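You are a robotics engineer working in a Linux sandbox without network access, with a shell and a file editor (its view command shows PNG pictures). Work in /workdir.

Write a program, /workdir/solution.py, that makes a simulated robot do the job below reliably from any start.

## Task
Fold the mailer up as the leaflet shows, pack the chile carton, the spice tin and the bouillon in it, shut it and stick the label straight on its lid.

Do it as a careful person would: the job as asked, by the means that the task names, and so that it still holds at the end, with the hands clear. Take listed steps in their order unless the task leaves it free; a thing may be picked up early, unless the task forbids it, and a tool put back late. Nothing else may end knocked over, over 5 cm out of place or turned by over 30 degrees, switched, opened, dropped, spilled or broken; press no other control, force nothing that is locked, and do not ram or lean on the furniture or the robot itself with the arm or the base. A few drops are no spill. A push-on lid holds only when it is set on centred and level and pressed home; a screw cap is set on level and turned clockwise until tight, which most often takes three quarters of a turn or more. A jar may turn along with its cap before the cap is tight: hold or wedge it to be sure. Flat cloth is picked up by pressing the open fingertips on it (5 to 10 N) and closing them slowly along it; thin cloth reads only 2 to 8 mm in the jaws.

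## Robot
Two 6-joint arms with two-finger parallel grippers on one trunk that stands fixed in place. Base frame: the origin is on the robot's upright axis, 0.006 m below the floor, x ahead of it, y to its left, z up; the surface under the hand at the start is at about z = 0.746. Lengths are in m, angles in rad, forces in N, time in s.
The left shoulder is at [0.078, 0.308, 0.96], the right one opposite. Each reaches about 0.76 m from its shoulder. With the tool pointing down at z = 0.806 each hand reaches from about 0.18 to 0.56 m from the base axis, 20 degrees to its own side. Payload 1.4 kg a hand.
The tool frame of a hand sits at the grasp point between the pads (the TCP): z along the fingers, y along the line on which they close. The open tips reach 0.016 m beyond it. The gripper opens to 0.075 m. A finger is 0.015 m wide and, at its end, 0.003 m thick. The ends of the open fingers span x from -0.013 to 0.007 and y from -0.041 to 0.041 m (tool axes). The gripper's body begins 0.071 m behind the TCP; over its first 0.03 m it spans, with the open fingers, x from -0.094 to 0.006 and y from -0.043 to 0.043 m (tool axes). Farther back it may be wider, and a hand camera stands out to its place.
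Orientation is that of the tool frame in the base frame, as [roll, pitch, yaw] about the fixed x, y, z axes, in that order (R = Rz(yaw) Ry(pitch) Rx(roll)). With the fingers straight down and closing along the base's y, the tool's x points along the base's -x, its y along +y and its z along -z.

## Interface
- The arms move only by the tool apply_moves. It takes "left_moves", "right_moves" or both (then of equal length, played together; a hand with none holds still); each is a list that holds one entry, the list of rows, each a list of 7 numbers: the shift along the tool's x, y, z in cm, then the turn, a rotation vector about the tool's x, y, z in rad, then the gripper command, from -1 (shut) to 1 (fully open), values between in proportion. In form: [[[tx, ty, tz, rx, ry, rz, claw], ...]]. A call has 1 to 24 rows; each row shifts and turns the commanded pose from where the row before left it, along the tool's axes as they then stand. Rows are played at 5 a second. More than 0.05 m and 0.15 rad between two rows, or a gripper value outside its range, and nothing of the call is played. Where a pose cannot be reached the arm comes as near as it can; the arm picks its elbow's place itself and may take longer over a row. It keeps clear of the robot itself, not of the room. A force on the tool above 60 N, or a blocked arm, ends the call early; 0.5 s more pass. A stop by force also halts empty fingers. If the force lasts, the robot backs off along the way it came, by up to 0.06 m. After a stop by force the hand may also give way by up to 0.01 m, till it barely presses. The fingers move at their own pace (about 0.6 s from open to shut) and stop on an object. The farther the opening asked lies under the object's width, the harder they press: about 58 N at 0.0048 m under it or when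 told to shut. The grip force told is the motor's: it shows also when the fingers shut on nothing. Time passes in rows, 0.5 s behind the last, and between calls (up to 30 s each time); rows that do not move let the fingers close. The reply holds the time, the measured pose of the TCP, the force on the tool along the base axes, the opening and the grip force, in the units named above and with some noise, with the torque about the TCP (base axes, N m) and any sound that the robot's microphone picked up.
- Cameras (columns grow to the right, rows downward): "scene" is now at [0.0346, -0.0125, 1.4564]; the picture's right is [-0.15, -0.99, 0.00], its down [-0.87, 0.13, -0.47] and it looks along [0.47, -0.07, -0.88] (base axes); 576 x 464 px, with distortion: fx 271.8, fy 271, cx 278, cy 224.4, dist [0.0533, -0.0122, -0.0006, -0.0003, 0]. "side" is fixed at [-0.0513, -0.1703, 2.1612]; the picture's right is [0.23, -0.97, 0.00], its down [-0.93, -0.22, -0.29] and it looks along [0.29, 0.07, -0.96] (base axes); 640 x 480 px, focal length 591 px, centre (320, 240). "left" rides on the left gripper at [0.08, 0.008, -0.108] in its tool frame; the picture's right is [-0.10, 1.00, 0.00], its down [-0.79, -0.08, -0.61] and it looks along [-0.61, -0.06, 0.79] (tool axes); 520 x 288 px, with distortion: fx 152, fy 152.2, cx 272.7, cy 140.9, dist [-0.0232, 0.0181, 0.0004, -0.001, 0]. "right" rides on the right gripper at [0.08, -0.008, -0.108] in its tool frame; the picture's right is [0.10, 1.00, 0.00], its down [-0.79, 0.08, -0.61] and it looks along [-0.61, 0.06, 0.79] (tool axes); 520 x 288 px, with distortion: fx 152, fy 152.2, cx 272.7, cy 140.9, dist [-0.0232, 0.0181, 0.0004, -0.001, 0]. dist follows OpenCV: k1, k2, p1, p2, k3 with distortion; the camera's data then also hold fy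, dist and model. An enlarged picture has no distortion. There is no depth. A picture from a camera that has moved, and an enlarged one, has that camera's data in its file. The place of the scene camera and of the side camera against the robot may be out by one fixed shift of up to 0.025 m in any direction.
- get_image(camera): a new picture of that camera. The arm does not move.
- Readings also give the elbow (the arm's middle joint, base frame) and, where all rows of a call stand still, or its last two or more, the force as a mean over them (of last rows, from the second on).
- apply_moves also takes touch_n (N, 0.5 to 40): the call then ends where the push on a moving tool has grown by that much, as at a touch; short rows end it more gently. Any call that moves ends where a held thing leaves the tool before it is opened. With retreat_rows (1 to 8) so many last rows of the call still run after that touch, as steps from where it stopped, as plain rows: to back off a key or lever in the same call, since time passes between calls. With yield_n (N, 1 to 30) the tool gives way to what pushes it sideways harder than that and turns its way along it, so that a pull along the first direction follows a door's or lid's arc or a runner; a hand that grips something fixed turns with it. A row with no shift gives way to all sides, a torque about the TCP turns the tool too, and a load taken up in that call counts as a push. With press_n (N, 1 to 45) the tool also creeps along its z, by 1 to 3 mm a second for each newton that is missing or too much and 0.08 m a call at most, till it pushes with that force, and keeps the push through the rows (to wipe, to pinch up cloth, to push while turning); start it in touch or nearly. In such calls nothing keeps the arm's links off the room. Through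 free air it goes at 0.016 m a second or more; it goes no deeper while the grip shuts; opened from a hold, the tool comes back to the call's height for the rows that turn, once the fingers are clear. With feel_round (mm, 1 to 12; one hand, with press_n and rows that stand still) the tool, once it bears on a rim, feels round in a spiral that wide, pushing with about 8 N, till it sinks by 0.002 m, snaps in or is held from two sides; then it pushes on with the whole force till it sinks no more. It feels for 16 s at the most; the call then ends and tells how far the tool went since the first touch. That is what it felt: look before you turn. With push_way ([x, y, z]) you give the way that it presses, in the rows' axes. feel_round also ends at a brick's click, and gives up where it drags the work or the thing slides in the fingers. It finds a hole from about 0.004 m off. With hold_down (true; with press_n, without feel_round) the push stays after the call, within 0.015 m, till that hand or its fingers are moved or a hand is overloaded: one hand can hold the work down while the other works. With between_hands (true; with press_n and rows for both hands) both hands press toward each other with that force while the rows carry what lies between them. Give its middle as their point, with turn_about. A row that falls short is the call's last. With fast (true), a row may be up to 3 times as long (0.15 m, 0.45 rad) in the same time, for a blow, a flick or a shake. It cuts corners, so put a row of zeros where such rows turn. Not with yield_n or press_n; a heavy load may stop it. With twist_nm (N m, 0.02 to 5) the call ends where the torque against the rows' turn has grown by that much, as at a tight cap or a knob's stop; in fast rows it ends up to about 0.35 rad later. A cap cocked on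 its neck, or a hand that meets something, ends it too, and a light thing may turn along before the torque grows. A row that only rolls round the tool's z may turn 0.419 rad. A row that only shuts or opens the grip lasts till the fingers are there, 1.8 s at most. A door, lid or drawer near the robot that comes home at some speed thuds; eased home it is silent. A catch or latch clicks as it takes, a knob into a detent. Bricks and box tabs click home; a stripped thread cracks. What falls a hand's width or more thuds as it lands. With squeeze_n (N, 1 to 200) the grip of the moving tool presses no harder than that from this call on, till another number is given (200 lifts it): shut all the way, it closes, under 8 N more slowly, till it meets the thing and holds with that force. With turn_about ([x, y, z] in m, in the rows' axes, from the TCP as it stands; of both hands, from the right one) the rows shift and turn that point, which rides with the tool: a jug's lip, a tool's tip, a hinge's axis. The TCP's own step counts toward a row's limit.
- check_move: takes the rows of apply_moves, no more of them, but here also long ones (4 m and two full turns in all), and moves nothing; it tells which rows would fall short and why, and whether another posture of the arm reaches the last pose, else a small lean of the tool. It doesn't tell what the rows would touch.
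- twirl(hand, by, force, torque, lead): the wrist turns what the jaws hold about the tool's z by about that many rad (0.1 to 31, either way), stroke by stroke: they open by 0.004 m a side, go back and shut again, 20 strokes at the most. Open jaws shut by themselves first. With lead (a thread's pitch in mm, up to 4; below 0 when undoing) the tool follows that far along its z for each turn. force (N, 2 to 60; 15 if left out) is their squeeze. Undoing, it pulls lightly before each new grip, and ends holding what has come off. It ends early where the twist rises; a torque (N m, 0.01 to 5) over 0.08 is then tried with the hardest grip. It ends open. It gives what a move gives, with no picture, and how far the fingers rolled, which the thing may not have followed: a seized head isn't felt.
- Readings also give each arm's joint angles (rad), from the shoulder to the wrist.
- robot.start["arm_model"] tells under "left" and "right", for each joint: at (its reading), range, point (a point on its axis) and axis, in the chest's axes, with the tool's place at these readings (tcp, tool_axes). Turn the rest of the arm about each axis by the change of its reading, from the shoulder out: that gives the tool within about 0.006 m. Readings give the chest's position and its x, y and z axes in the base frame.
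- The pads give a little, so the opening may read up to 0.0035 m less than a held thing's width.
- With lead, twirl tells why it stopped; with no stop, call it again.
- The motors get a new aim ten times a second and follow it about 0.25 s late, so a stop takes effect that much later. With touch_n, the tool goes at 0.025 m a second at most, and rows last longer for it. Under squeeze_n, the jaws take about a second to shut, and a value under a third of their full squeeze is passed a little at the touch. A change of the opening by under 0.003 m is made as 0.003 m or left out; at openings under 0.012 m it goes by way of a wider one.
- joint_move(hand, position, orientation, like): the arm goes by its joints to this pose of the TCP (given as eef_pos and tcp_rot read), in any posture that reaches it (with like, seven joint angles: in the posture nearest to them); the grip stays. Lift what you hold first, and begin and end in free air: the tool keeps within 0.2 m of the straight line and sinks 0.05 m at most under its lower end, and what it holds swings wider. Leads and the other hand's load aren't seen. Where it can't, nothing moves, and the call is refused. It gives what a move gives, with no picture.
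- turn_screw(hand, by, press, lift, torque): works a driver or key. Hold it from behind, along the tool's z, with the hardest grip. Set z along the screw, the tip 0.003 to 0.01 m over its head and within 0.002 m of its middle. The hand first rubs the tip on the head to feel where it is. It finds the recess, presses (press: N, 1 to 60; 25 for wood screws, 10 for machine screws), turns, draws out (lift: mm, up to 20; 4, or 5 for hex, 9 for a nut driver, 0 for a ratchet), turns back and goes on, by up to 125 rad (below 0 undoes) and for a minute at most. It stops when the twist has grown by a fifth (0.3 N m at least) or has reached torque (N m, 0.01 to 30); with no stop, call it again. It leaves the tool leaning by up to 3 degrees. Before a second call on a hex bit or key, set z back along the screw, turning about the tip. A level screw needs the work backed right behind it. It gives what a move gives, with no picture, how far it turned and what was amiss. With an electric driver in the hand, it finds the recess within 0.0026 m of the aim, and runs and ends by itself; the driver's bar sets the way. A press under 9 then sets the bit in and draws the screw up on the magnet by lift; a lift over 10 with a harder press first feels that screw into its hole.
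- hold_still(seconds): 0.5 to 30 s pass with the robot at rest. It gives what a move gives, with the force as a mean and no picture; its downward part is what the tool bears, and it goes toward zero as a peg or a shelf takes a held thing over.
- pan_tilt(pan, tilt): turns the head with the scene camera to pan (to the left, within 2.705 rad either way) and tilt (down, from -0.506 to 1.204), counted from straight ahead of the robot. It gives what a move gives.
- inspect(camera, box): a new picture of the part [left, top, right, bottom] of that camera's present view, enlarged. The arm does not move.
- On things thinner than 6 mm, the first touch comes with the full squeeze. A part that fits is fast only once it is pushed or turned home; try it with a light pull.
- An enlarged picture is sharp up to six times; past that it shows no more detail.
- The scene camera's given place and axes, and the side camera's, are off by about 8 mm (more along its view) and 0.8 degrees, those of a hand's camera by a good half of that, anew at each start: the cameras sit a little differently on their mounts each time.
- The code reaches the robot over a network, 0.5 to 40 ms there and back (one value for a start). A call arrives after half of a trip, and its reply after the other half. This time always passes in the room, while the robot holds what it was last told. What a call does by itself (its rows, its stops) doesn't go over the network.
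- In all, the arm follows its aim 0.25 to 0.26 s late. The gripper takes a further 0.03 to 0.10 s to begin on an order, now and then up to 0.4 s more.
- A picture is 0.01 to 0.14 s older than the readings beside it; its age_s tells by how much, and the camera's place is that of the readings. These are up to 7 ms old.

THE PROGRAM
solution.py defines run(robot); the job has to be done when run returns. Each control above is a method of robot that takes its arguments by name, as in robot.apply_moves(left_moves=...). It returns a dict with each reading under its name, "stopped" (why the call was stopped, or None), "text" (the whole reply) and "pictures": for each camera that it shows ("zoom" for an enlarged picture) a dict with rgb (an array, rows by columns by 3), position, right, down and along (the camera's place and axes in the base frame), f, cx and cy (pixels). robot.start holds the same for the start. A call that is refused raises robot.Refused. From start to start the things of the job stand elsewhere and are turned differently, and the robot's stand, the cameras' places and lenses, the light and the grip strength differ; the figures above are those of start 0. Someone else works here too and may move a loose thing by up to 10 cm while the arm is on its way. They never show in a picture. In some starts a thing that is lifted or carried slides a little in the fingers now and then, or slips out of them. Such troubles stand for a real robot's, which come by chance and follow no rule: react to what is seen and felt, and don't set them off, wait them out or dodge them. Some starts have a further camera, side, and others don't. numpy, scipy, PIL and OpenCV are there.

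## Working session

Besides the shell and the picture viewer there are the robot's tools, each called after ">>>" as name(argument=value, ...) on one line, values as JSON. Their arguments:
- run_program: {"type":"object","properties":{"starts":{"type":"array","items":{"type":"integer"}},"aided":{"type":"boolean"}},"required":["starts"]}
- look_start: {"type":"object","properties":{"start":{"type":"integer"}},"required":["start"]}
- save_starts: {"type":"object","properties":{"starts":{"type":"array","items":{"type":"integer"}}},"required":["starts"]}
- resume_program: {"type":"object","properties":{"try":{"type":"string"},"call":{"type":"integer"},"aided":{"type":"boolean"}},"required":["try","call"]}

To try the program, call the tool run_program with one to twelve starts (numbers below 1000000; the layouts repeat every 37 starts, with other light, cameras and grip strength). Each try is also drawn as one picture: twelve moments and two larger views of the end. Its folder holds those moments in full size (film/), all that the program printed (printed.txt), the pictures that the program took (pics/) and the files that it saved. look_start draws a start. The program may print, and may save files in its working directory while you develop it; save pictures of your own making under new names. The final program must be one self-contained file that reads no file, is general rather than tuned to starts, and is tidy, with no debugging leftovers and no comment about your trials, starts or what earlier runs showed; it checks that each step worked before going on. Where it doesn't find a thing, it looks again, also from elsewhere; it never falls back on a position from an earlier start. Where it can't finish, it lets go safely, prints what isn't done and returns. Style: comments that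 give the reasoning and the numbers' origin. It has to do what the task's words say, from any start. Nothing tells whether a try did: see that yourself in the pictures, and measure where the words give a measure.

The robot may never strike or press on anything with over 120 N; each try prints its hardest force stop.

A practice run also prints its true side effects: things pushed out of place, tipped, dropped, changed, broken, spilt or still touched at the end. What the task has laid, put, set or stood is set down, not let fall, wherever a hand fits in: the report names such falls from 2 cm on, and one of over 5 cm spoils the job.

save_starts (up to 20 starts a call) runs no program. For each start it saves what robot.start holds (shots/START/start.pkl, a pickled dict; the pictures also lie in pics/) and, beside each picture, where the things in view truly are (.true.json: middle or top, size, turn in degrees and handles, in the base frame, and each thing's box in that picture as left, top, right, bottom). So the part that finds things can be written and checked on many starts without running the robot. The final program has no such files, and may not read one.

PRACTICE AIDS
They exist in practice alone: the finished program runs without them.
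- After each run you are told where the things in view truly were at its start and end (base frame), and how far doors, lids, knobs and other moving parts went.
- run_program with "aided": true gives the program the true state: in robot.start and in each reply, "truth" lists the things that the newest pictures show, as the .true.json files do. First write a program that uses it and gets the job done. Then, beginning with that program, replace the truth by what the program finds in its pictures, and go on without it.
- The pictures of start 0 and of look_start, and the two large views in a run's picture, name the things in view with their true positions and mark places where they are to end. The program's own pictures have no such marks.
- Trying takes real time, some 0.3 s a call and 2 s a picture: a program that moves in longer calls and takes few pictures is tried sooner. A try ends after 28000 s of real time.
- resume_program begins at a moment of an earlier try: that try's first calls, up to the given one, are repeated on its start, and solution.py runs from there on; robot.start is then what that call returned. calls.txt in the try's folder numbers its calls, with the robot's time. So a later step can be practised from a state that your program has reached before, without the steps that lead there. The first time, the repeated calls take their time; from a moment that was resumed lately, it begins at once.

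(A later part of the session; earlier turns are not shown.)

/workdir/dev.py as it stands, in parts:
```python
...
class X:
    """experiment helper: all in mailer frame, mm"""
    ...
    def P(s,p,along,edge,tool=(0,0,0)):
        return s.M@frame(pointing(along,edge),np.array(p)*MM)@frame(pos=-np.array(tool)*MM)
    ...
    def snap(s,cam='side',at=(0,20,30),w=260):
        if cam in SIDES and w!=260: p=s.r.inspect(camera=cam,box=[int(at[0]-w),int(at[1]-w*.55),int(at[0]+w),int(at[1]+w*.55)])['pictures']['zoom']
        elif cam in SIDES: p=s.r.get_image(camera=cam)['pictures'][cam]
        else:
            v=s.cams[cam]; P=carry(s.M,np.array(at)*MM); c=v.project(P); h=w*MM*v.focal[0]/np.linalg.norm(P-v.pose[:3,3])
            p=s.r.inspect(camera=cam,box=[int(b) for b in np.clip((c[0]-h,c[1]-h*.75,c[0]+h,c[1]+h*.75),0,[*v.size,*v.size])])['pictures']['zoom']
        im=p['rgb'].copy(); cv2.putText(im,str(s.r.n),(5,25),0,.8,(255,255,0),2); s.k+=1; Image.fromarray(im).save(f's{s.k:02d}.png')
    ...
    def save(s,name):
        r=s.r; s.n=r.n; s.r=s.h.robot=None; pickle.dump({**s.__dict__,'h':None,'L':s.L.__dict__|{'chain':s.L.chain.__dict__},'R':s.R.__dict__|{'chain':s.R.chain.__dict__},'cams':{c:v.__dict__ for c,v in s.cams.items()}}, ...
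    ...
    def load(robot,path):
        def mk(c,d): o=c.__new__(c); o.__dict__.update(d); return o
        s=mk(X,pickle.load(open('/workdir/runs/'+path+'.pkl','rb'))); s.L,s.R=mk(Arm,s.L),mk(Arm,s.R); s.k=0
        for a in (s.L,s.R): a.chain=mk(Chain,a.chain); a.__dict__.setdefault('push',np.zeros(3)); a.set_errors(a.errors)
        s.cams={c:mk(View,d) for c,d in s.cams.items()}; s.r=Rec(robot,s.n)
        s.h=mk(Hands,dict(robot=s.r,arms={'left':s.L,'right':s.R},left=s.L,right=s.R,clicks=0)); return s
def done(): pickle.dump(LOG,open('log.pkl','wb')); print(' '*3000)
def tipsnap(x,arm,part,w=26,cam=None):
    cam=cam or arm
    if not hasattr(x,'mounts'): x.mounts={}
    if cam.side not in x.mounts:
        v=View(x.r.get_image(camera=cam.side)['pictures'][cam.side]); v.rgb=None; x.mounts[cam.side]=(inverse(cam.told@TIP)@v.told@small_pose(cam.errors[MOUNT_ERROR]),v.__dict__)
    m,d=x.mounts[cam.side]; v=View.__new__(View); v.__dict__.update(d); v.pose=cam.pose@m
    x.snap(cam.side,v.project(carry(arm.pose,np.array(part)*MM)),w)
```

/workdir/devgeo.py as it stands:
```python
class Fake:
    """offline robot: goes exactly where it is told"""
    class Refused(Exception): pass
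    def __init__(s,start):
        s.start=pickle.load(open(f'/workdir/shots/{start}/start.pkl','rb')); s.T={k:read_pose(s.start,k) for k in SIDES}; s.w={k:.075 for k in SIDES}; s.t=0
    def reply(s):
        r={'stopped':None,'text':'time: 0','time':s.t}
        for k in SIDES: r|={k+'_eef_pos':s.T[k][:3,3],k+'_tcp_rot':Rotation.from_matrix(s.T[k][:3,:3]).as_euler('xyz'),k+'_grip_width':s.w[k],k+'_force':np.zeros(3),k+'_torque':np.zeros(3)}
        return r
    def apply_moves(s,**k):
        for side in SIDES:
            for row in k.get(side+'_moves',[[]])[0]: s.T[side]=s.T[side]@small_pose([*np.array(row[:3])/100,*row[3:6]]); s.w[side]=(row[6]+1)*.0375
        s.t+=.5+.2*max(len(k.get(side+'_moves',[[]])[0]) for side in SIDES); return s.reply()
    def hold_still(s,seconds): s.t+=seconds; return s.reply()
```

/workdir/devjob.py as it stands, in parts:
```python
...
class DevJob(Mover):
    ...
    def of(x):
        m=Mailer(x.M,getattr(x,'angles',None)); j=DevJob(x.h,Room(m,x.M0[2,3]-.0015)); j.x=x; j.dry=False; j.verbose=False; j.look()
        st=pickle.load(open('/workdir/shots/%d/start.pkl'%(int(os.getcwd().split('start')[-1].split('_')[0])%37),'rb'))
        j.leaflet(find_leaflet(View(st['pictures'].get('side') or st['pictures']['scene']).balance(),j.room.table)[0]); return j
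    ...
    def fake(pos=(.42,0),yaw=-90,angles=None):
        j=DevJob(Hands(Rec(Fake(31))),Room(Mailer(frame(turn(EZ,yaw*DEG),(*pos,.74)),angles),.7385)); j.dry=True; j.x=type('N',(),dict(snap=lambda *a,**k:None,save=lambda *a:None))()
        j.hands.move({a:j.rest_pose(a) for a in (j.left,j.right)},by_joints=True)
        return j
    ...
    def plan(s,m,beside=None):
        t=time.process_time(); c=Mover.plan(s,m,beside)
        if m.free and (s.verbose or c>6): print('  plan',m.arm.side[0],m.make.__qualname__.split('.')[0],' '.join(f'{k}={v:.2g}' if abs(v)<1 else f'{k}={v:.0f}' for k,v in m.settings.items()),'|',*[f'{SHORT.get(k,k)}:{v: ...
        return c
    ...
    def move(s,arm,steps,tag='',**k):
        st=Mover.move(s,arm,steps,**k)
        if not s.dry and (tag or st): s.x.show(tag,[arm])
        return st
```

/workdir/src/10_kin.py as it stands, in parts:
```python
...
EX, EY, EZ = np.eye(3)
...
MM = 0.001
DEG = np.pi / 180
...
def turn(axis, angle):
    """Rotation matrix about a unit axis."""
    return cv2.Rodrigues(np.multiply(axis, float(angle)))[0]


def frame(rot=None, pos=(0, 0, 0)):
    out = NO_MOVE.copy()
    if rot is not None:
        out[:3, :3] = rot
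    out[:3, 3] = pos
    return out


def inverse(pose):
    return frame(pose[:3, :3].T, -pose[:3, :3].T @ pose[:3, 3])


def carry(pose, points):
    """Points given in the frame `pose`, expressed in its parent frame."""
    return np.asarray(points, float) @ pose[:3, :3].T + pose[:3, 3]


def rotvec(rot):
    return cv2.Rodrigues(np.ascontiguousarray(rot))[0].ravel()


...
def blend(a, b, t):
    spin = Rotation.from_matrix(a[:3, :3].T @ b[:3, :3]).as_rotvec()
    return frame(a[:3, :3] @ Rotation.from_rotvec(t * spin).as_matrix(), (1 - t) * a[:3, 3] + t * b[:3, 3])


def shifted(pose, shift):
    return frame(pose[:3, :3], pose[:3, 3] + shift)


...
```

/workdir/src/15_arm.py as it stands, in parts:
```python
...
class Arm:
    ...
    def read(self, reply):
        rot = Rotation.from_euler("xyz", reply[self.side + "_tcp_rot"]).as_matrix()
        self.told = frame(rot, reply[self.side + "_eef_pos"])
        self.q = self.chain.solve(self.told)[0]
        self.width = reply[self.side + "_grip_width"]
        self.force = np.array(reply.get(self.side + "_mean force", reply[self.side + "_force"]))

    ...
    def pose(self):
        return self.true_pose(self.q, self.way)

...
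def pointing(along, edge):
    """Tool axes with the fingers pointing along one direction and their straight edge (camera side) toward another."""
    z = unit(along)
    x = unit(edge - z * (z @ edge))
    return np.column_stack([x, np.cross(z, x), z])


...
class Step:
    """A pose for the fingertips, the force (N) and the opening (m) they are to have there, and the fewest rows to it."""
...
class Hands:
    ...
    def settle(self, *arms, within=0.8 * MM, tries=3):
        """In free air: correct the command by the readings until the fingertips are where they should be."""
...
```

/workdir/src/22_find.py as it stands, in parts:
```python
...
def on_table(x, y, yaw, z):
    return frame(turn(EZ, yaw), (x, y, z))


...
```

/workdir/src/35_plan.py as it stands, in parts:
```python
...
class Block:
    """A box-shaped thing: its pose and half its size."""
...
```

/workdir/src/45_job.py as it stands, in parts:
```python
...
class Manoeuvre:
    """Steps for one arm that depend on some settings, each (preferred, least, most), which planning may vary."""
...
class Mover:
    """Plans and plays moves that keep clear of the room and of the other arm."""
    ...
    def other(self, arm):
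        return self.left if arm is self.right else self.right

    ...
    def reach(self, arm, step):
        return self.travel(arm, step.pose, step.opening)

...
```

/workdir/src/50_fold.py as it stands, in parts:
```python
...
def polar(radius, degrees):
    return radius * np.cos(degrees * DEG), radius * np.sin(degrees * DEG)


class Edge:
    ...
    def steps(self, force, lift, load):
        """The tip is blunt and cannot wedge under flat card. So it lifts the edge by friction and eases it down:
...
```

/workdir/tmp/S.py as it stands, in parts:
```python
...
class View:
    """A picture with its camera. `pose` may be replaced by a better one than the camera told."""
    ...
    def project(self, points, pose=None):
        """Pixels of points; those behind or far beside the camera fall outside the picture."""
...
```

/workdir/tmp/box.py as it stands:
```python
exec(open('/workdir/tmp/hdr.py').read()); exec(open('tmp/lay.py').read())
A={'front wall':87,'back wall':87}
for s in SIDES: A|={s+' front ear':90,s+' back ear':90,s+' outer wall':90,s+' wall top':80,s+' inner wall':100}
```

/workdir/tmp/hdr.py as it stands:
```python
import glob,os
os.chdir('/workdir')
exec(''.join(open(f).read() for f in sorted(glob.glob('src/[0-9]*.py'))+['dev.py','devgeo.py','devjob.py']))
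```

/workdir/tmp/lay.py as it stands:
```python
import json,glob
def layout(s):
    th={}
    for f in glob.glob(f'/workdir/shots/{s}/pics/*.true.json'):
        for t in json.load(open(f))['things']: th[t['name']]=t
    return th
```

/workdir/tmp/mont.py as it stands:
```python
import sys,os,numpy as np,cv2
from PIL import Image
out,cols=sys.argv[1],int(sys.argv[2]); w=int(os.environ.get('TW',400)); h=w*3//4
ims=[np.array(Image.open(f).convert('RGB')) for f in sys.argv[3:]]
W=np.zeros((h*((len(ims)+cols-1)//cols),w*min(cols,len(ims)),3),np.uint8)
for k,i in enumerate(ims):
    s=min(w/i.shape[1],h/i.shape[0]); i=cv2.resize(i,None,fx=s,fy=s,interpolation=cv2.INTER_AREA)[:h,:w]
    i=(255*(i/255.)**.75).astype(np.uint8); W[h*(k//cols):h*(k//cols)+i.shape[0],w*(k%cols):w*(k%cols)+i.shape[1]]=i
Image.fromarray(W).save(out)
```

>>> run_program(starts=[2,12,14])

```text
start 2: the program ran to its end; ended at 21 s after 2 calls; force stops 0; side effects: none; picture: runs/048_start2/film.png
truly, at the start (base frame, m): mailer middle [0.295, 0.038, 0.735], turned -84.0 degrees; chile carton middle [0.447, 0.318, 0.742], turned 68.0 degrees; mailer inside top [0.299, 0.039, 0.736], turned -84.0 degrees; spice tin middle [0.385, 0.435, 0.742], turned -30.0 degrees; bouillon middle [0.219, -0.286, 0.741], turned -83.0 degrees; label middle [0.351, -0.324, 0.809], turned -75.0 degrees; mailer left wall top middle [0.278, 0.207, 0.735], turned to 0.0 degrees (shut 90.0, open 0.0); mailer left inner wall middle [0.275, 0.242, 0.735], turned to 0.0 degrees (shut 90.0, open 0.0); mailer left back ear middle [0.378, 0.177, 0.735], turned to 0.0 degrees (shut 90.0, open 0.0); mailer left outer wall middle [0.281, 0.173, 0.735], turned to 0.0 degrees (shut 90.0, open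 0.0); mailer right front ear middle [0.212, -0.101, 0.735], turned to -0.0 degrees (shut 90.0, open 0.0); mailer right outer wall middle [0.309, -0.096, 0.735], turned to 0.0 degrees (shut 90.0, open 0.0); mailer right wall top middle [0.312, -0.131, 0.735], turned to 0.0 degrees (shut 90.0, open 0.0); mailer right inner wall middle [0.316, -0.165, 0.735], turned to 0.0 degrees (shut 90.0, open 0.0); mailer front wall middle [0.198, 0.029, 0.735], turned to 0.0 degrees (shut 90.0, open 0.0); mailer left front ear middle [0.186, 0.158, 0.735], turned to -0.0 degrees (shut 90.0, open 0.0)
truly, at the end (base frame, m): mailer middle [0.295, 0.038, 0.735], turned -84.0 degrees; chile carton middle [0.447, 0.318, 0.742], turned 68.0 degrees; mailer inside top [0.299, 0.039, 0.736], turned -84.0 degrees; spice tin middle [0.385, 0.435, 0.742], turned -30.0 degrees; bouillon middle [0.219, -0.286, 0.741], turned -83.0 degrees; label middle [0.351, -0.324, 0.809], turned -75.0 degrees; mailer left wall top middle [0.278, 0.207, 0.735], turned to 0.0 degrees (shut 90.0, open 0.0); mailer left inner wall middle [0.275, 0.242, 0.735], turned to 0.0 degrees (shut 90.0, open 0.0); mailer left back ear middle [0.378, 0.177, 0.735], turned to 0.0 degrees (shut 90.0, open 0.0); mailer left outer wall middle [0.281, 0.173, 0.735], turned to 0.0 degrees (shut 90.0, open 0.0); mailer right front ear middle [0.212, -0.101, 0.735], turned to -0.0 degrees (shut 90.0, open 0.0); mailer right outer wall middle [0.309, -0.096, 0.735], turned to 0.0 degrees (shut 90.0, open 0.0); mailer right wall top middle [0.312, -0.131, 0.735], turned to 0.0 degrees (shut 90.0, open 0.0); mailer right inner wall middle [0.316, -0.165, 0.735], turned to 0.0 degrees (shut 90.0, open 0.0); mailer front wall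 middle [0.198, 0.029, 0.735], turned to 0.0 degrees (shut 90.0, open 0.0); mailer left front ear middle [0.186, 0.158, 0.735], turned to -0.0 degrees (shut 90.0, open 0.0)
truly, parts that move: mailer left wall top turns from 90 (shut) to 0 (open) degrees: 0 at the start, 0 to 0 on the way, 0 at the end; mailer left inner wall turns from 90 (shut) to 0 (open) degrees: 0 at the start, 0 to 0 on the way, 0 at the end; mailer left back ear turns from 90 (shut) to 0 (open) degrees: 0 at the start, 0 to 0 on the way, 0 at the end; mailer left outer wall turns from 90 (shut) to 0 (open) degrees: 0 at the start, 0 to 0 on the way, 0 at the end; mailer right front ear turns from 90 (shut) to 0 (open) degrees: -0 at the start, -0 to -0 on the way, -0 at the end; mailer right outer wall turns from 90 (shut) to 0 (open) degrees: 0 at the start, 0 to 0 on the way, 0 at the end; mailer right wall top turns from 90 (shut) to 0 (open) degrees: 0 at the start, 0 to 0 on the way, 0 at the end; mailer right inner wall turns from 90 (shut) to 0 (open) degrees: 0 at the start, 0 to 0 on the way, 0 at the end

start 12: the program ran to its end; ended at 21 s after 2 calls; force stops 0; side effects: none; picture: runs/048_start12/film.png
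truly, at the start (base frame, m): mailer middle [0.439, 0.187, 0.733], turned 134.0 degrees; chile carton middle [0.329, 0.496, 0.74], turned -8.0 degrees; mailer inside top [0.436, 0.184, 0.734], turned 134.0 degrees; spice tin middle [0.44, 0.47, 0.74], turned 109.0 degrees; bouillon middle [0.371, -0.165, 0.739], turned -34.0 degrees; label middle [0.51, -0.272, 0.806], turned -93.0 degrees; mailer tuck flap middle [0.234, -0.014, 0.733], turned to -0.0 degrees (shut 90.0, open 0.0); mailer right outer wall middle [0.345, 0.283, 0.733], turned to 0.0 degrees (shut 90.0, open 0.0); mailer lid middle [0.3, 0.051, 0.733], turned to 0.0 degrees (shut 90.0, open 0.0); mailer right front ear middle [0.418, 0.347, 0.733], turned to -0.0 degrees (shut 90.0, open 0.0); mailer right wall top middle [0.32, 0.308, 0.733], turned to 0.0 degrees (shut 90.0, open 0.0); mailer right inner wall middle [0.296, 0.333, 0.733], turned to 0.0 degrees (shut 90.0, open 0.0); mailer left lid wing middle [0.38, -0.033, 0.733], turned to 0.0 degrees (shut 90.0, open 0.0); mailer right back ear middle [0.279, 0.212, 0.733], turned to 0.0 degrees (shut 90.0, open 0.0); mailer front wall middle [0.509, 0.255, 0.733], turned to 0.0 degrees (shut 90.0, open 0.0); mailer right lid wing middle [0.218, 0.132, 0.733], turned to 0.0 degrees (shut 90.0, open 0.0)
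truly, at the end (base frame, m): mailer middle [0.439, 0.187, 0.733], turned 134.0 degrees; chile carton middle [0.329, 0.496, 0.74], turned -8.0 degrees; mailer inside top [0.436, 0.184, 0.734], turned 134.0 degrees; spice tin middle [0.44, 0.47, 0.74], turned 109.0 degrees; bouillon middle [0.371, -0.165, 0.739], turned -34.0 degrees; label middle [0.51, -0.272, 0.806], turned -93.0 degrees; mailer tuck flap middle [0.234, -0.014, 0.733], turned to -0.0 degrees (shut 90.0, open 0.0); mailer right outer wall middle [0.345, 0.283, 0.733], turned to 0.0 degrees (shut 90.0, open 0.0); mailer lid middle [0.3, 0.051, 0.733], turned to 0.0 degrees (shut 90.0, open 0.0); mailer right front ear middle [0.418, 0.347, 0.733], turned to -0.0 degrees (shut 90.0, open 0.0); mailer right wall top middle [0.32, 0.308, 0.733], turned to 0.0 degrees (shut 90.0, open 0.0); mailer right inner wall middle [0.296, 0.333, 0.733], turned to 0.0 degrees (shut 90.0, open 0.0); mailer left lid wing middle [0.38, -0.033, 0.733], turned to 0.0 degrees (shut 90.0, open 0.0); mailer right back ear middle [0.279, 0.212, 0.733], turned to 0.0 degrees (shut 90.0, open 0.0); mailer front wall middle [0.509, 0.255, 0.733], turned to 0.0 degrees (shut 90.0, open 0.0); mailer right lid wing middle [0.218, 0.132, 0.733], turned to 0.0 degrees (shut 90.0, open 0.0)
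truly, parts that move: mailer tuck flap turns from 90 (shut) to 0 (open) degrees: -0 at the start, -0 to -0 on the way, -0 at the end; mailer right outer wall turns from 90 (shut) to 0 (open) degrees: 0 at the start, 0 to 0 on the way, 0 at the end; mailer lid turns from 90 (shut) to 0 (open) degrees: 0 at the start, 0 to 0 on the way, 0 at the end; mailer right front ear turns from 90 (shut) to 0 (open) degrees: -0 at the start, -0 to -0 on the way, -0 at the end; mailer right wall top turns from 90 (shut) to 0 (open) degrees: 0 at the start, 0 to 0 on the way, 0 at the end; mailer right inner wall turns from 90 (shut) to 0 (open) degrees: 0 at the start, 0 to 0 on the way, 0 at the end; mailer left lid wing turns from 90 (shut) to 0 (open) degrees: 0 at the start, 0 to 0 on the way, 0 at the end; mailer right back ear turns from 90 (shut) to 0 (open) degrees: 0 at the start, 0 to 0 on the way, 0 at the end

start 14: the program ran to its end; ended at 21 s after 2 calls; force stops 0; side effects: none; picture: runs/048_start14/film.png
truly, at the start (base frame, m): mailer middle [0.27, -0.07, 0.746], turned -66.0 degrees; chile carton middle [0.349, 0.179, 0.753], turned -92.0 degrees; mailer inside top [0.274, -0.069, 0.747], turned -66.0 degrees; spice tin middle [0.288, 0.306, 0.753], turned -123.0 degrees; bouillon middle [0.218, -0.36, 0.752], turned 101.0 degrees; label middle [0.276, -0.51, 0.819], turned -77.0 degrees; mailer left outer wall middle [0.215, 0.053, 0.746], turned to 0.0 degrees (shut 90.0, open 0.0); mailer left back ear middle [0.306, 0.088, 0.746], turned to 0.0 degrees (shut 90.0, open 0.0); mailer right front ear middle [0.235, -0.228, 0.746], turned to -0.0 degrees (shut 90.0, open 0.0); mailer right inner wall middle [0.353, -0.257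, 0.746], turned to 0.0 degrees (shut 90.0, open 0.0); mailer right wall top middle [0.339, -0.226, 0.746], turned to 0.0 degrees (shut 90.0, open 0.0); mailer left wall top middle [0.201, 0.085, 0.746], turned to 0.0 degrees (shut 90.0, open 0.0); mailer right outer wall middle [0.325, -0.194, 0.746], turned to 0.0 degrees (shut 90.0, open 0.0); mailer left inner wall middle [0.187, 0.116, 0.746], turned to 0.0 degrees (shut 90.0, open 0.0); mailer back wall middle [0.36, -0.03, 0.746], turned to -0.0 degrees (shut 90.0, open 0.0); mailer left front ear middle [0.129, 0.009, 0.746], turned to -0.0 degrees (shut 90.0, open 0.0)
truly, at the end (base frame, m): mailer middle [0.27, -0.07, 0.746], turned -66.0 degrees; chile carton middle [0.349, 0.179, 0.753], turned -92.0 degrees; mailer inside top [0.274, -0.069, 0.747], turned -66.0 degrees; spice tin middle [0.288, 0.306, 0.753], turned -123.0 degrees; bouillon middle [0.218, -0.36, 0.752], turned 101.0 degrees; label middle [0.276, -0.51, 0.819], turned -77.0 degrees; mailer left outer wall middle [0.215, 0.053, 0.746], turned to 0.0 degrees (shut 90.0, open 0.0); mailer left back ear middle [0.306, 0.088, 0.746], turned to 0.0 degrees (shut 90.0, open 0.0); mailer right front ear middle [0.235, -0.228, 0.746], turned to -0.0 degrees (shut 90.0, open 0.0); mailer right inner wall middle [0.353, -0.257, 0.746], turned to 0.0 degrees (shut 90.0, open 0.0); mailer right wall top middle [0.339, -0.226, 0.746], turned to 0.0 degrees (shut 90.0, open 0.0); mailer left wall top middle [0.201, 0.085, 0.746], turned to 0.0 degrees (shut 90.0, open 0.0); mailer right outer wall middle [0.325, -0.194, 0.746], turned to 0.0 degrees (shut 90.0, open 0.0); mailer left inner wall middle [0.187, 0.116, 0.746], turned to 0.0 degrees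 (shut 90.0, open 0.0); mailer back wall middle [0.36, -0.03, 0.746], turned to -0.0 degrees (shut 90.0, open 0.0); mailer left front ear middle [0.129, 0.009, 0.746], turned to -0.0 degrees (shut 90.0, open 0.0)
truly, parts that move: mailer left outer wall turns from 90 (shut) to 0 (open) degrees: 0 at the start, 0 to 0 on the way, 0 at the end; mailer left back ear turns from 90 (shut) to 0 (open) degrees: 0 at the start, 0 to 0 on the way, 0 at the end; mailer right front ear turns from 90 (shut) to 0 (open) degrees: -0 at the start, -0 to -0 on the way, -0 at the end; mailer right inner wall turns from 90 (shut) to 0 (open) degrees: 0 at the start, 0 to 0 on the way, 0 at the end; mailer right wall top turns from 90 (shut) to 0 (open) degrees: 0 at the start, 0 to 0 on the way, 0 at the end; mailer left wall top turns from 90 (shut) to 0 (open) degrees: 0 at the start, 0 to 0 on the way, 0 at the end; mailer right outer wall turns from 90 (shut) to 0 (open) degrees: 0 at the start, 0 to 0 on the way, 0 at the end; mailer left inner wall turns from 90 (shut) to 0 (open) degrees: 0 at the start, 0 to 0 on the way, 0 at the end
```

```bash
cd /workdir; for d in $(ls -d runs/* | tail -3); do grep -v '^ *$' $d/printed.txt; done; TW=330 python3 tmp/mont.py tmp/a.png 3 $(for d in $(ls -d runs/* | tail -3); do echo $d/s01.png; done)
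```

```text
[ 0.6784 -0.1503  0.74  ] 0.31825778 1799042184.189371
1799042193.9387093
[ 0.4337 -0.2309  0.74  ] 0.23848328 1799042183.9710824
1799042193.9192948
[0.3719 0.1216 0.74  ] 0.3380375 1799042184.0188832
1799042193.9292245
```

View /workdir/tmp/a.png

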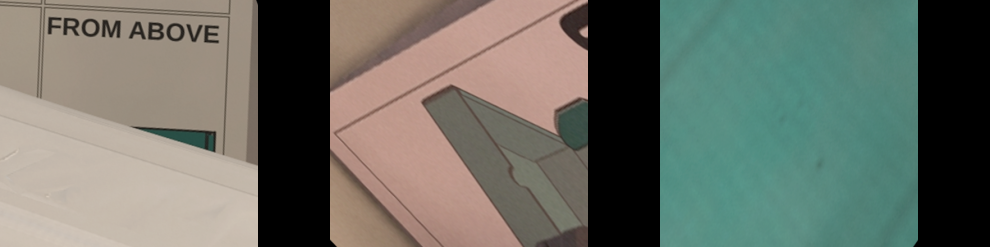

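```bash
cd /workdir && cat > src/65_label.py <<'EOF'
# ----------------------------------------------------------------- the label

# The label is 70 x 100 mm. Its front 24 mm stick out over the feeder's peeling edge, glue side down.
FEEDER_SIZE = (0.12, 0.118, 0.075)
FEEDER_AT = frame(pos=(0, 0.033, -0.0375))      # in the label's frame


def label_grip(slant, camera):
    """The hand's pose against the middle of the label's front edge. It comes from the front, or slanting from a side."""
    return frame(turn(EZ, slant * DEG) @ pointing(EY, camera * EX), np.array([slant / 6, 14 - abs(slant) / 18, 0]) * MM)


def label_pick(job, arm, label, camera):
    def make(slant, bend):
        at = label @ frame(turn(EX, -bend * DEG), (0, -0.028, 0)) @ frame(pos=-0.022 * EY) @ label_grip(slant, camera)
        return [Step(shifted(at, -0.045 * label[:3, 1]), opening=0.026), Step(at, rows=4), Step(at, opening=0),
                Step(shifted(at, 0.1 * EZ))]

    return Manoeuvre(arm, make, {"label feeder": 0}, slant=(0, *sorted((-25 * camera, 80 * camera))), bend=(12, 0, 35))


EOF
cat > tmp/t1.py <<'EOF'
exec(open('/workdir/tmp/box.py').read())
A|={'lid':90,'tuck flap':90,'left lid wing':90,'right lid wing':90}
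for n in range(37):
    L=layout(n); l=L['label']; j=DevJob.fake((.38,max(0.03,l['centre'][1]+.42)),-90,A)
    T=on_table(*l['centre'][:2],l['yaw']*DEG,.7385+.075); j.room.things['label feeder']=Block(T@FEEDER_AT,FEEDER_SIZE)
    out=[]
    for arm in (j.right,j.left):
      for cam in (1,-1):
        m=label_pick(j,arm,T,cam); c=Mover.plan(j,m); P=carry(m.steps()[0].pose,[0,0,-.2])
        if c<25: out.append(f"{arm.side[0]}{cam} {c:.0f} s{m.settings['slant']:.0f} b{m.settings['bend']:.0f} y{P[1]:.2f}")
    print(n,np.round(l['centre'][:2],2),l['yaw'],' | '.join(out))
EOF
python3 tmp/t1.py | head -40
```

```text
0 [ 0.46 -0.35] -117.0 r1 0 s-21 b12 y-0.16 | r-1 11 s-3 b35 y-0.23 | l1 0 s-21 b12 y-0.16 | l-1 0 s-37 b12 y-0.13
1 [ 0.54 -0.41] -105.0 r1 0 s-16 b19 y-0.29 | r-1 0 s18 b19 y-0.41
2 [ 0.35 -0.32] -75.0 
3 [ 0.37 -0.45] -81.0 
4 [ 0.44 -0.49] -89.0 r-1 0 s22 b22 y-0.57
5 [ 0.46 -0.38] -76.0 r-1 0 s21 b12 y-0.52
6 [ 0.52 -0.38] -121.0 r1 0 s0 b19 y-0.24 | r-1 6 s-21 b10 y-0.17 | l-1 12 s-40 b12 y-0.14
7 [ 0.45 -0.48] -96.0 r1 8 s6 b35 y-0.48 | r-1 0 s14 b33 y-0.51
8 [ 0.49 -0.24] -65.0 r1 3 s10 b30 y-0.38 | r-1 0 s21 b12 y-0.42 | l-1 0 s-77 b12 y-0.11
9 [ 0.47 -0.35] -92.0 r1 0 s26 b35 y-0.44 | r-1 0 s25 b30 y-0.43 | l-1 0 s-64 b10 y-0.16
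10 [ 0.38 -0.41] -105.0 l-1 8 s-80 b0 y-0.17
11 [ 0.74 -0.38] -74.0 r1 0 s0 b12 y-0.46 | r-1 0 s0 b12 y-0.46
12 [ 0.51 -0.27] -93.0 r1 0 s-21 b16 y-0.18 | r-1 0 s25 b23 y-0.35 | l1 0 s-21 b12 y-0.18 | l-1 0 s-32 b12 y-0.15
13 [ 0.41 -0.5 ] -74.0 r-1 0 s0 b35 y-0.56
14 [ 0.28 -0.51] -77.0 
15 [ 0.46 -0.41] -74.0 r-1 0 s21 b12 y-0.55
16 [ 0.57 -0.25] -108.0 r1 0 s0 b12 y-0.17 | r-1 0 s0 b19 y-0.17 | l1 0 s0 b12 y-0.17 | l-1 0 s-21 b12 y-0.10
17 [ 0.36 -0.31] -115.0 l-1 0 s-63 b31 y-0.07
18 [ 0.55 -0.28] -57.0 r1 0 s0 b16 y-0.43 | r-1 0 s0 b12 y-0.43 | l-1 0 s-75 b12 y-0.19
19 [ 0.45 -0.3 ] -80.0 r1 11 s18 b35 y-0.41 | r-1 0 s25 b22 y-0.44 | l-1 0 s-80 b16 y-0.12
20 [ 0.52 -0.3 ] -114.0 r1 0 s0 b19 y-0.19 | r-1 0 s5 b31 y-0.22 | l1 0 s-21 b12 y-0.12 | l-1 0 s-21 b12 y-0.12
21 [ 0.37 -0.6 ] -93.0 r-1 12 s-11 b35 y-0.55
22 [ 0.46 -0.33] -73.0 r1 15 s1 b35 y-0.41 | r-1 0 s21 b12 y-0.48 | l-1 0 s-80 b28 y-0.16
23 [ 0.44 -0.4 ] -66.0 r-1 0 s21 b12 y-0.58
24 [ 0.48 -0.47] -101.0 r1 0 s21 b33 y-0.50 | r-1 0 s9 b33 y-0.46
25 [ 0.55 -0.16] -40.0 r1 0 s-10 b19 y-0.34 | r-1 0 s0 b12 y-0.37 | l-1 0 s-55 b12 y-0.19
26 [ 0.24 -0.36] -98.0 
27 [ 0.5  -0.35] -113.0 r1 0 s-21 b12 y-0.18 | r-1 3 s-13 b30 y-0.21 | l1 0 s-21 b12 y-0.18 | l-1 0 s-37 b12 y-0.14
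28 [ 0.42 -0.36] -48.0 r-1 0 s0 b12 y-0.54
29 [ 0.5  -0.29] -67.0 r1 0 s-4 b35 y-0.37 | r-1 0 s21 b12 y-0.46 | l-1 0 s-77 b12 y-0.15
30 [ 0.43 -0.41] -102.0 r1 4 s-25 b35 y-0.28 | r-1 13 s25 b35 y-0.45 | l-1 4 s-77 b5 y-0.18
31 [ 0.39 -0.4 ] -94.0 
32 [ 0.34 -0.43] -117.0 l-1 23 s-80 b0 y-0.19
33 [ 0.45 -0.1 ] -102.0 r1 0 s-21 b12 y0.03 | l1 0 s-25 b30 y0.04 | l-1 0 s25 b30 y-0.14
34 [ 0.42 -0.33] -126.0 r1 0 s-21 b12 y-0.11 | l1 0 s-21 b12 y-0.11 | l-1 0 s-34 b12 y-0.09
35 [ 0.34 -0.52] -81.0 
36 [ 0.48 -0.37] -69.0 r1 24 s-15 b35 y-0.40 | r-1 0 s21 b12 y-0.53
```

```bash
cd /workdir && ls shots/26/pics shots/14/pics && TW=560 python3 tmp/mont.py tmp/a.png 2 shots/26/pics/*side.png shots/14/pics/*side.png shots/26/pics/*right.png shots/14/pics/*right.png
```

```text
shots/14/pics:
000_left.json
000_left.png
000_left.true.json
000_right.json
000_right.png
000_right.true.json
000_scene.json
000_scene.png
000_scene.true.json
000_side.json
000_side.png
000_side.true.json

shots/26/pics:
000_left.json
000_left.png
000_left.true.json
000_right.json
000_right.png
000_right.true.json
000_scene.json
000_scene.png
000_scene.true.json
000_side.json
000_side.png
000_side.true.json
```

View /workdir/tmp/a.png

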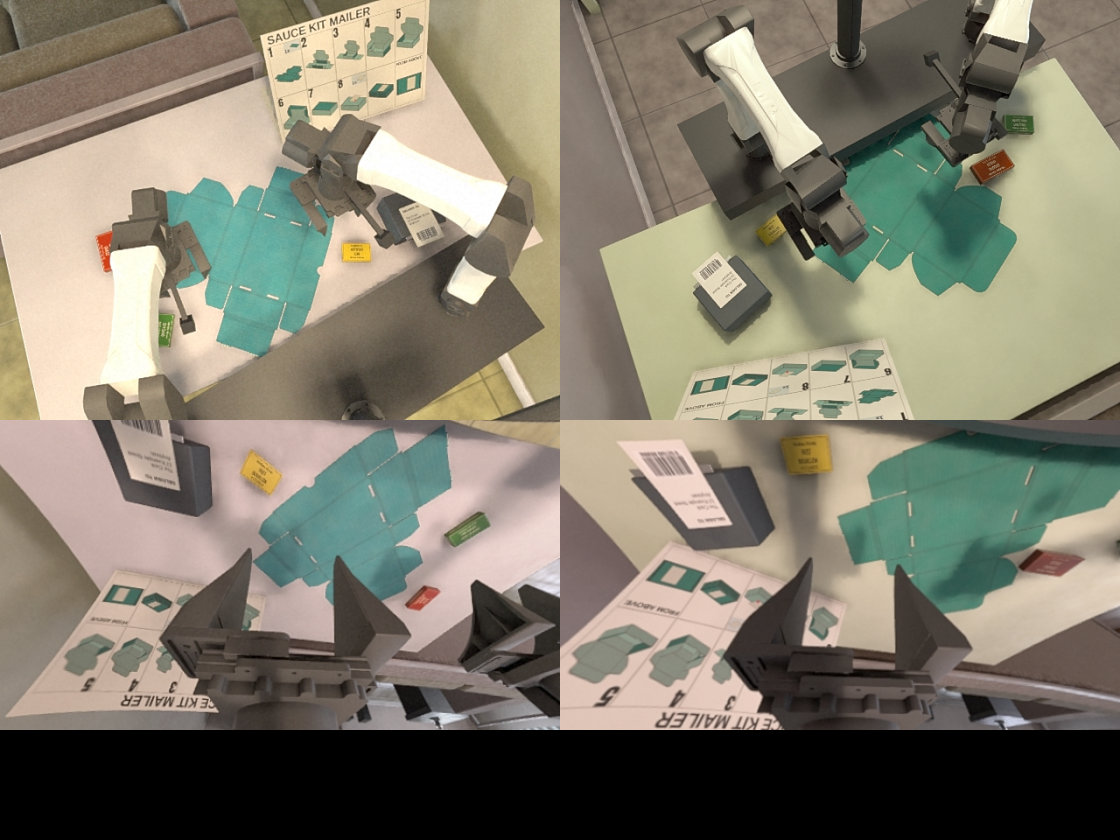

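```bash
cd /workdir && cat > src/65_label.py <<'EOF'
# ----------------------------------------------------------------- the label

# The label is 70 x 100 mm. Its front 24 mm stick out over the feeder's peeling edge, glue side down.
FEEDER_SIZE = (0.12, 0.118, 0.075)
FEEDER_AT = frame(pos=(0, 0.033, -0.0375))      # in the label's frame


def label_grip(slant, camera):
    """The hand's pose against the middle of the label's front edge. It comes from the front, or slanting from a side."""
    return frame(turn(EZ, slant * DEG) @ pointing(EY, camera * EX), np.array([slant / 6, 13 - abs(slant) / 18, 0]) * MM)


def label_pick(job, arm, label, camera):
    """Near the robot the hand cannot come level: then the lower finger bends the overhang up to meet the other."""
    def make(slant, bend):
        def at(share, opening, clear=0):
            run, rise = polar(24, share * bend)
            edge = frame(turn(EX, -bend * DEG), np.array([0, -26 - run - clear, rise - clear / 4]) * MM)
            return Step(label @ edge @ frame(pos=opening / 2 * EZ) @ label_grip(slant, camera), None, opening, 3)

        return [at(0, 0.03, 30), at(-0.15, 0.03, 2), at(0.5, 0.026), at(0.9, 0.016), at(1, 0), Step(shifted(at(1, 0).pose, 0.11 * EZ), rows=12)]

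    return Manoeuvre(arm, make, {"label feeder": 0}, slant=(0, *sorted((-25 * camera, 80 * camera))), bend=(20, 10, 70))


EOF
cat > exp/g4.py <<'EOF'
def lab(x):
    for t in x.r.last['truth']:
        if t['name']=='label': print('   ',np.round(carry(inverse(x.M),t['centre'])*1000),t['yaw'],t['tilt'],t['foot_top_z'],t['size'])
def run(robot):
    x=X.load(robot,'047_start31/shut'); j=DevJob.of(x); j.verbose=True; A=j.mailer.angles; m=j.mailer; a,b=j.right,j.left
    T=x.M0@inverse(x.T0)@on_table(.389,-.405,-94*DEG,.8115)
    p=min((label_pick(j,a,T,c) for c in (1,-1)),key=j.plan); st=p.steps(); at=carry(inverse(x.M),T[:3,3])/MM
    j.reach(a,st[0]); j.hands.settle(a); x.snap('right')
    j.move(a,st[1:2],'at'); j.hands.settle(a); tipsnap(x,a,(0,0,0),70); lab(x)
    j.move(a,st[2:4],'bend'); tipsnap(x,a,(0,0,0),70); lab(x)
    j.move(a,st[4:5],'shut',rest=5,squeeze_n=20); tipsnap(x,a,(0,0,0),70); lab(x)
    j.move(a,[Step(blend(st[4].pose,st[5].pose,.4),rows=6)],'peel'); x.snap('right'); lab(x)
    j.move(a,st[5:],'up'); x.snap('right'); lab(x); x.snap('scene',at=at+(0,-30,70),w=130); x.pick=(p.settings,st[4].pose,T); x.save('held')
    done()
EOF
./mk exp/g4.py
```

```text
(no output)
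```

>>> resume_program(try="047_start31", call=350, aided=true)

```text
start 31: the program ran to its end; ended at 993 s after 21 calls; force stops 0; side effects: none; picture: runs/049_start31/film.png
truly, at the start (base frame, m): mailer middle [0.431, -0.006, 0.738], turned -78.0 degrees; chile carton middle [0.421, 0.431, 0.745], turned -58.0 degrees; mailer inside top [0.435, -0.005, 0.739], turned -78.0 degrees; spice tin middle [0.374, 0.313, 0.745], turned -20.0 degrees; bouillon middle [0.228, -0.37, 0.744], turned -90.0 degrees; label middle [0.389, -0.405, 0.811], turned -94.0 degrees; mailer right front ear middle [0.362, -0.152, 0.738], turned to -0.0 degrees (shut 90.0, open 0.0); mailer right outer wall middle [0.458, -0.138, 0.738], turned to 0.0 degrees (shut 90.0, open 0.0); mailer right wall top middle [0.465, -0.172, 0.738], turned to 0.0 degrees (shut 90.0, open 0.0); mailer right inner wall middle [0.472, -0.206, 0.738], turned to 0.0 degrees (shut 90.0, open 0.0); mailer front wall middle [0.335, -0.025, 0.738], turned to 0.0 degrees (shut 90.0, open 0.0); mailer left front ear middle [0.31, 0.102, 0.738], turned to -0.0 degrees (shut 90.0, open 0.0); mailer left wall top middle [0.397, 0.161, 0.738], turned to 0.0 degrees (shut 90.0, open 0.0); mailer left inner wall middle [0.39, 0.194, 0.738], turned to 0.0 degrees (shut 90.0, open 0.0); mailer left outer wall middle [0.404, 0.126, 0.738], turned to 0.0 degrees (shut 90.0, open 0.0); mailer right back ear middle [0.552, -0.114, 0.738], turned to 0.0 degrees (shut 90.0, open 0.0)
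truly, at the end (base frame, m): chile carton middle [0.401, 0.075, 0.748], turned -176.0 degrees; bouillon middle [0.228, -0.37, 0.744], turned -90.0 degrees; label middle [0.39, -0.406, 0.812], turned -94.0 degrees; label feeder middle [0.423, -0.408, 0.774], turned -94.0 degrees; mailer left wall top middle [0.381, 0.127, 0.801], turned to 89.4 degrees (shut 90.0, open 0.0); mailer left outer wall middle [0.381, 0.131, 0.77], turned to 89.6 degrees (shut 90.0, open 0.0); mailer left lid wing middle [0.379, 0.111, 0.786], turned to 110.6 degrees (shut 90.0, open 0.0); mailer left inner wall middle [0.382, 0.123, 0.77], turned to 89.9 degrees (shut 90.0, open 0.0); instruction leaflet middle [0.668, -0.422, 0.869], turned -98.0 degrees; mailer lid middle [0.387, 0.027, 0.808], turned to 82.7 degrees (shut 90.0, open 0.0); mailer right wall top middle [0.391, -0.073, 0.802], turned to 79.5 degrees (shut 90.0, open 0.0); mailer tuck flap middle [0.323, 0.024, 0.787], turned to 95.9 degrees (shut 90.0, open 0.0); mailer front wall middle [0.32, 0.024, 0.769], turned to 89.3 degrees (shut 90.0, open 0.0); mailer right outer wall middle [0.391, -0.076, 0.77], turned to 89.7 degrees (shut 90.0, open 0.0); mailer right lid wing middle [0.388, -0.065, 0.785], turned to 88.9 degrees (shut 90.0, open 0.0); mailer right inner wall middle [0.391, -0.069, 0.771], turned to 99.8 degrees (shut 90.0, open 0.0)
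truly, parts that move: mailer right front ear turns from 90 (shut) to 0 (open) degrees: -0 at the start, -0 to 89.6 on the way, 89.6 at the end; mailer right outer wall turns from 90 (shut) to 0 (open) degrees: 0 at the start, 0 to 89.7 on the way, 89.7 at the end; mailer right wall top turns from 90 (shut) to 0 (open) degrees: 0 at the start, 0 to 79.5 on the way, 79.5 at the end; mailer right inner wall turns from 90 (shut) to 0 (open) degrees: 0 at the start, 0 to 99.8 on the way, 99.8 at the end; mailer front wall turns from 90 (shut) to 0 (open) degrees: 0 at the start, 0 to 89.3 on the way, 89.3 at the end; mailer left front ear turns from 90 (shut) to 0 (open) degrees: -0 at the start, -0 to 89.6 on the way, 89.6 at the end; mailer left wall top turns from 90 (shut) to 0 (open) degrees: 0 at the start, 0 to 89.5 on the way, 89.4 at the end; mailer left inner wall turns from 90 (shut) to 0 (open) degrees: 0 at the start, 0 to 89.9 on the way, 89.9 at the end
```

```bash
cd /workdir && W=200 TW=400 ./last 3 | head -50
```

```text
runs/049_start31
 plan r label_pick slant=0 bend=50 | (0s)
 plan r label_pick slant=17 bend=44 | (0s)
357 at r[428 -50 70] e[ -6 -25 -22] F[-1 -7 2] M[386, 27, 738]/-87/0 Lfe90 Lo90 Lt89 Li90 Lw111 Rfe90 Ro90 Rt80 Ri100 Rw89
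 [445. -31. 85.] -94.0 46 [0.812, 0.841] [0.07, 0.1, 0.0]
363 bend r[428 -47 86] e[ 1 19 16] F[ 1 0 -2] F89 B91 lid83 tuck96
 [447. -17. 101.] -94.0 61 [0.812, 0.872] [0.07, 0.1, 0.0]
365 shut r[428 -51 82] e[-1 16 9] F[-1 0 1] 
 [445. -27. 93.] -94.0 29 [0.812, 0.855] [0.07, 0.1, 0.0]
367 peel r[428 -51 126] e[-1 18 19] F[ 0 0 -2] 
 [444. -36. 71.] -94.0 0 [0.811, 0.812] [0.07, 0.1, 0.0]
369 up r[428 -51 192] e[-1 15 18] F[ 0 0 -2] 
 [444. -36. 71.] -94.0 0 [0.811, 0.812] [0.07, 0.1, 0.0]
CHECKPOINT held 371
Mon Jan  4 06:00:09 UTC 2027
```

View /workdir/tmp/a.png

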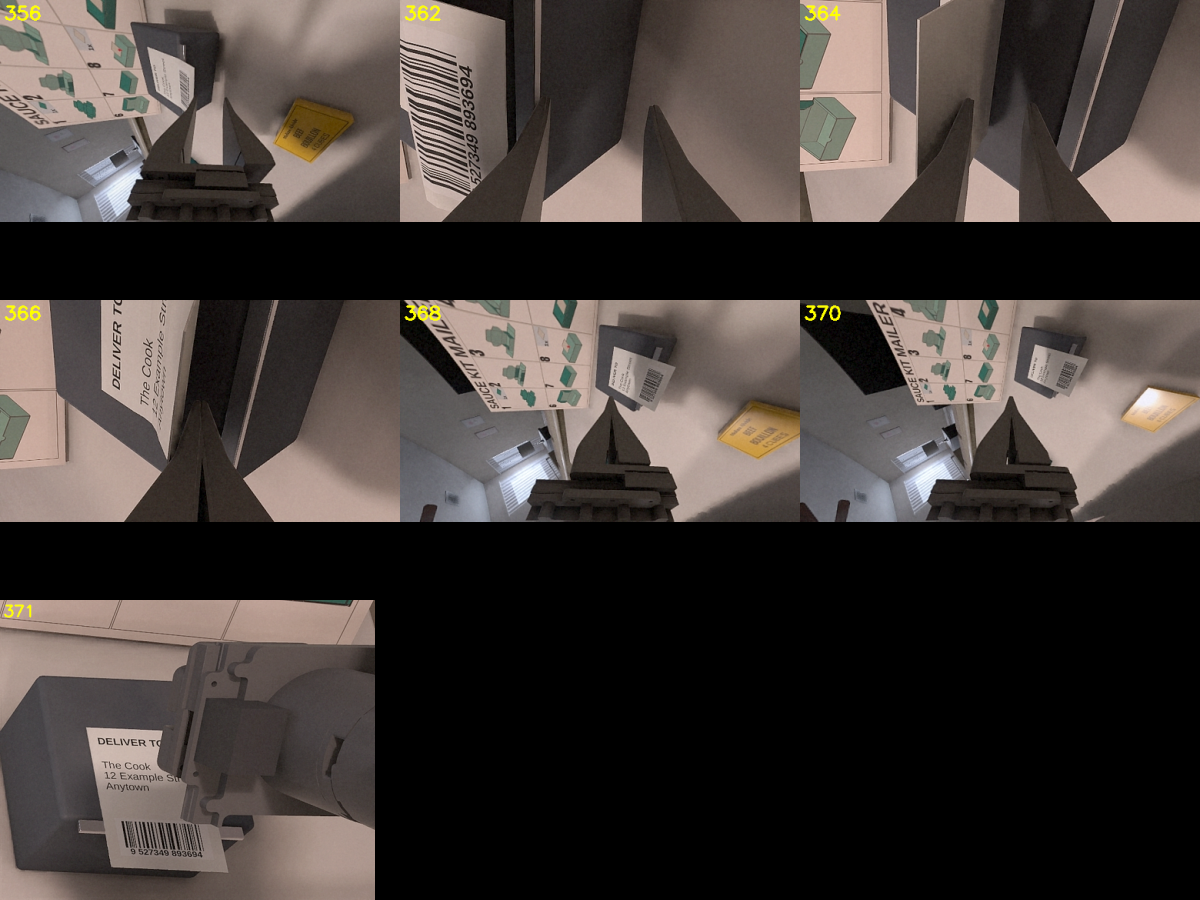

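```bash
cd /workdir && ls runs/049_start31/pics | head -30; cat > tmp/t2.py <<'EOF'
exec(open('/workdir/tmp/hdr.py').read())
x=X.load(Fake(31),'049_start31/held'); a=x.R
m,d=x.mounts['right']; v=View.__new__(View); v.__dict__.update(d); v.pose=a.pose@m
T=x.pick[2]; G=x.M0@inverse(x.T0); print('gauge',G[:3,3],rotvec(G[:3,:3])/DEG, carry(G,[.39,-.4,.81]))
print(a.q, a.errors[36:54].reshape(3,6))
f=sorted(glob.glob('runs/049_start31/pics/*right.png'))[-1]; im=cv2.resize(cv2.imread(f),None,fx=2,fy=2)
P=v.project(carry(T,np.array([(-35,-50,0),(35,-50,0),(35,50,0),(-35,50,0)])*MM))
cv2.polylines(im,[np.int32(P*2+.5)],True,(0,0,255))
B=G@on_table(.228,-.37,-90*DEG,.752); P=v.project(carry(B,np.array([(-35,-23,0),(35,-23,0),(35,23,0),(-35,23,0)])*MM))
cv2.polylines(im,[np.int32(P*2+.5)],True,(0,0,255)); cv2.imwrite('tmp/a.png',im)
for l in pickle.load(open('runs/049_start31/log.pkl','rb')): print(l['n'],np.round((l['q']-l['aim'])*1000),np.round((l['cmd']-l['aim'])*1000),l['F'])
EOF
python3 tmp/t2.py | head -30
```

```text
412_zoom.json
412_zoom.png
418_right.json
418_right.png
423_right.json
423_right.png
424_zoom.json
424_zoom.png
426_zoom.json
426_zoom.png
428_zoom.json
428_zoom.png
430_right.json
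430_right.png
432_right.json
432_right.png
433_zoom.json
433_zoom.png
gauge [-0.0003 -0.0039  0.0032] [0.     0.     2.4776] [ 0.4066 -0.3867  0.8132]
[-0.252  -0.3863  2.4938  0.3444  1.4285 -1.6434] [[ 0.0273  0.0006 -0.0001 -0.0541  0.005  -0.0866]
 [-0.0024 -0.0013 -0.0005 -0.001  -0.0009 -0.0013]
 [-0.      0.001  -0.0003  0.006   0.009  -0.    ]]
351 [-15. -73.  -7. 126.  -6.  -9.] [ 1. 20.  4. -5. 11. 11.] [-1.1 -1.8  0.6]
352 [-7. 17. -1. 20. -2.  4.] [ 1. 20.  4. -5. 11. 11.] [-0.3 -0.2  0.7]
353 [ -3.  -9.   3. -22.   1.  -5.] [  7. -21.   4. -25.  13. -11.] [ 0.8 -0.9 -0.9]
354 [ -0.  13.   2. -16.  -7.  -1.] [ 10.  21. -12.  11. -13.  11.] [-2.  -0.5  0.1]
355 [  6. -10.   3.   7.   3.   5.] [ 10. -21. -14.  27.  13.  12.] [-1.1 -0.8 -2.4]
357 [-2. 22. 19. 64.  9. 10.] [ 10.  21. -14.  27.  13.  12.] [-6.61  0.75  2.09]
358 [ 1. 14. 16. 70.  6. 11.] [ 12. -21. -34. -11. -13. -11.] [-6.6 -0.8 -2. ]
359 [  1. -11.  17.  87.   4.   6.] [ 12. -35. -42. -41. -19. -22.] [-9.3  0.2 -2.2]
360 [ 3. 19. -9. 40. -3. -9.] [ 12.  21. -42. -41. -24. -28.] [-4.2 -1.  -0.9]
363 [  6.  -5. -24. -40. -15. -14.] [ 12. -21. -42. -19.  -7.  -6.] [-0.03 -0.66 -2.39]
365 [  7.  16. -23. -35. -16. -26.] [  4.  21. -18. -41. -24. -28.] [0.07 0.56 1.42]
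367 [  8.  -8. -23. -41. -19. -25.] [ 12. -21. -42. -19. -19. -20.] [-0.14 -0.39 -1.75]
369 [  6.  -6. -21. -42. -17. -13.] [ 12. -21. -42. -19.  -6.  -6.] [ 0.09 -0.48 -1.75]
```

View /workdir/tmp/a.png

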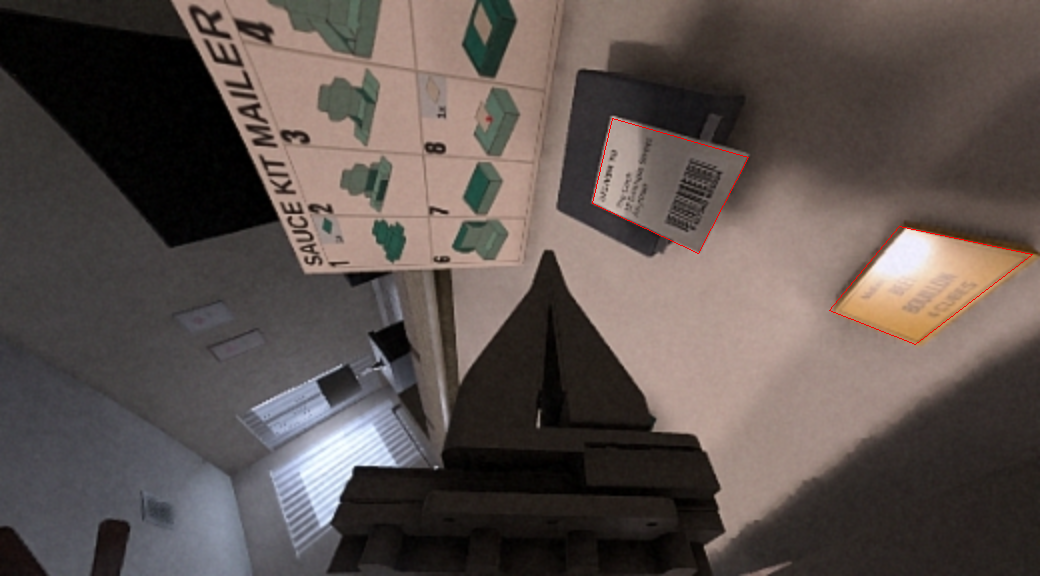

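```bash
cd /workdir && sed -i 's/rise - clear \/ 4\]/rise + clear \/ 4]/; s/at(0, 0.03, 30), at(-0.15, 0.03, 2), at(0.5, 0.026), at(0.9, 0.016)/at(0, 0.056, 30), at(-0.15, 0.056, 2), at(0.5, 0.04), at(0.9, 0.02)/' src/65_label.py && ./mk exp/g4.py
```

```text
(no output)
```

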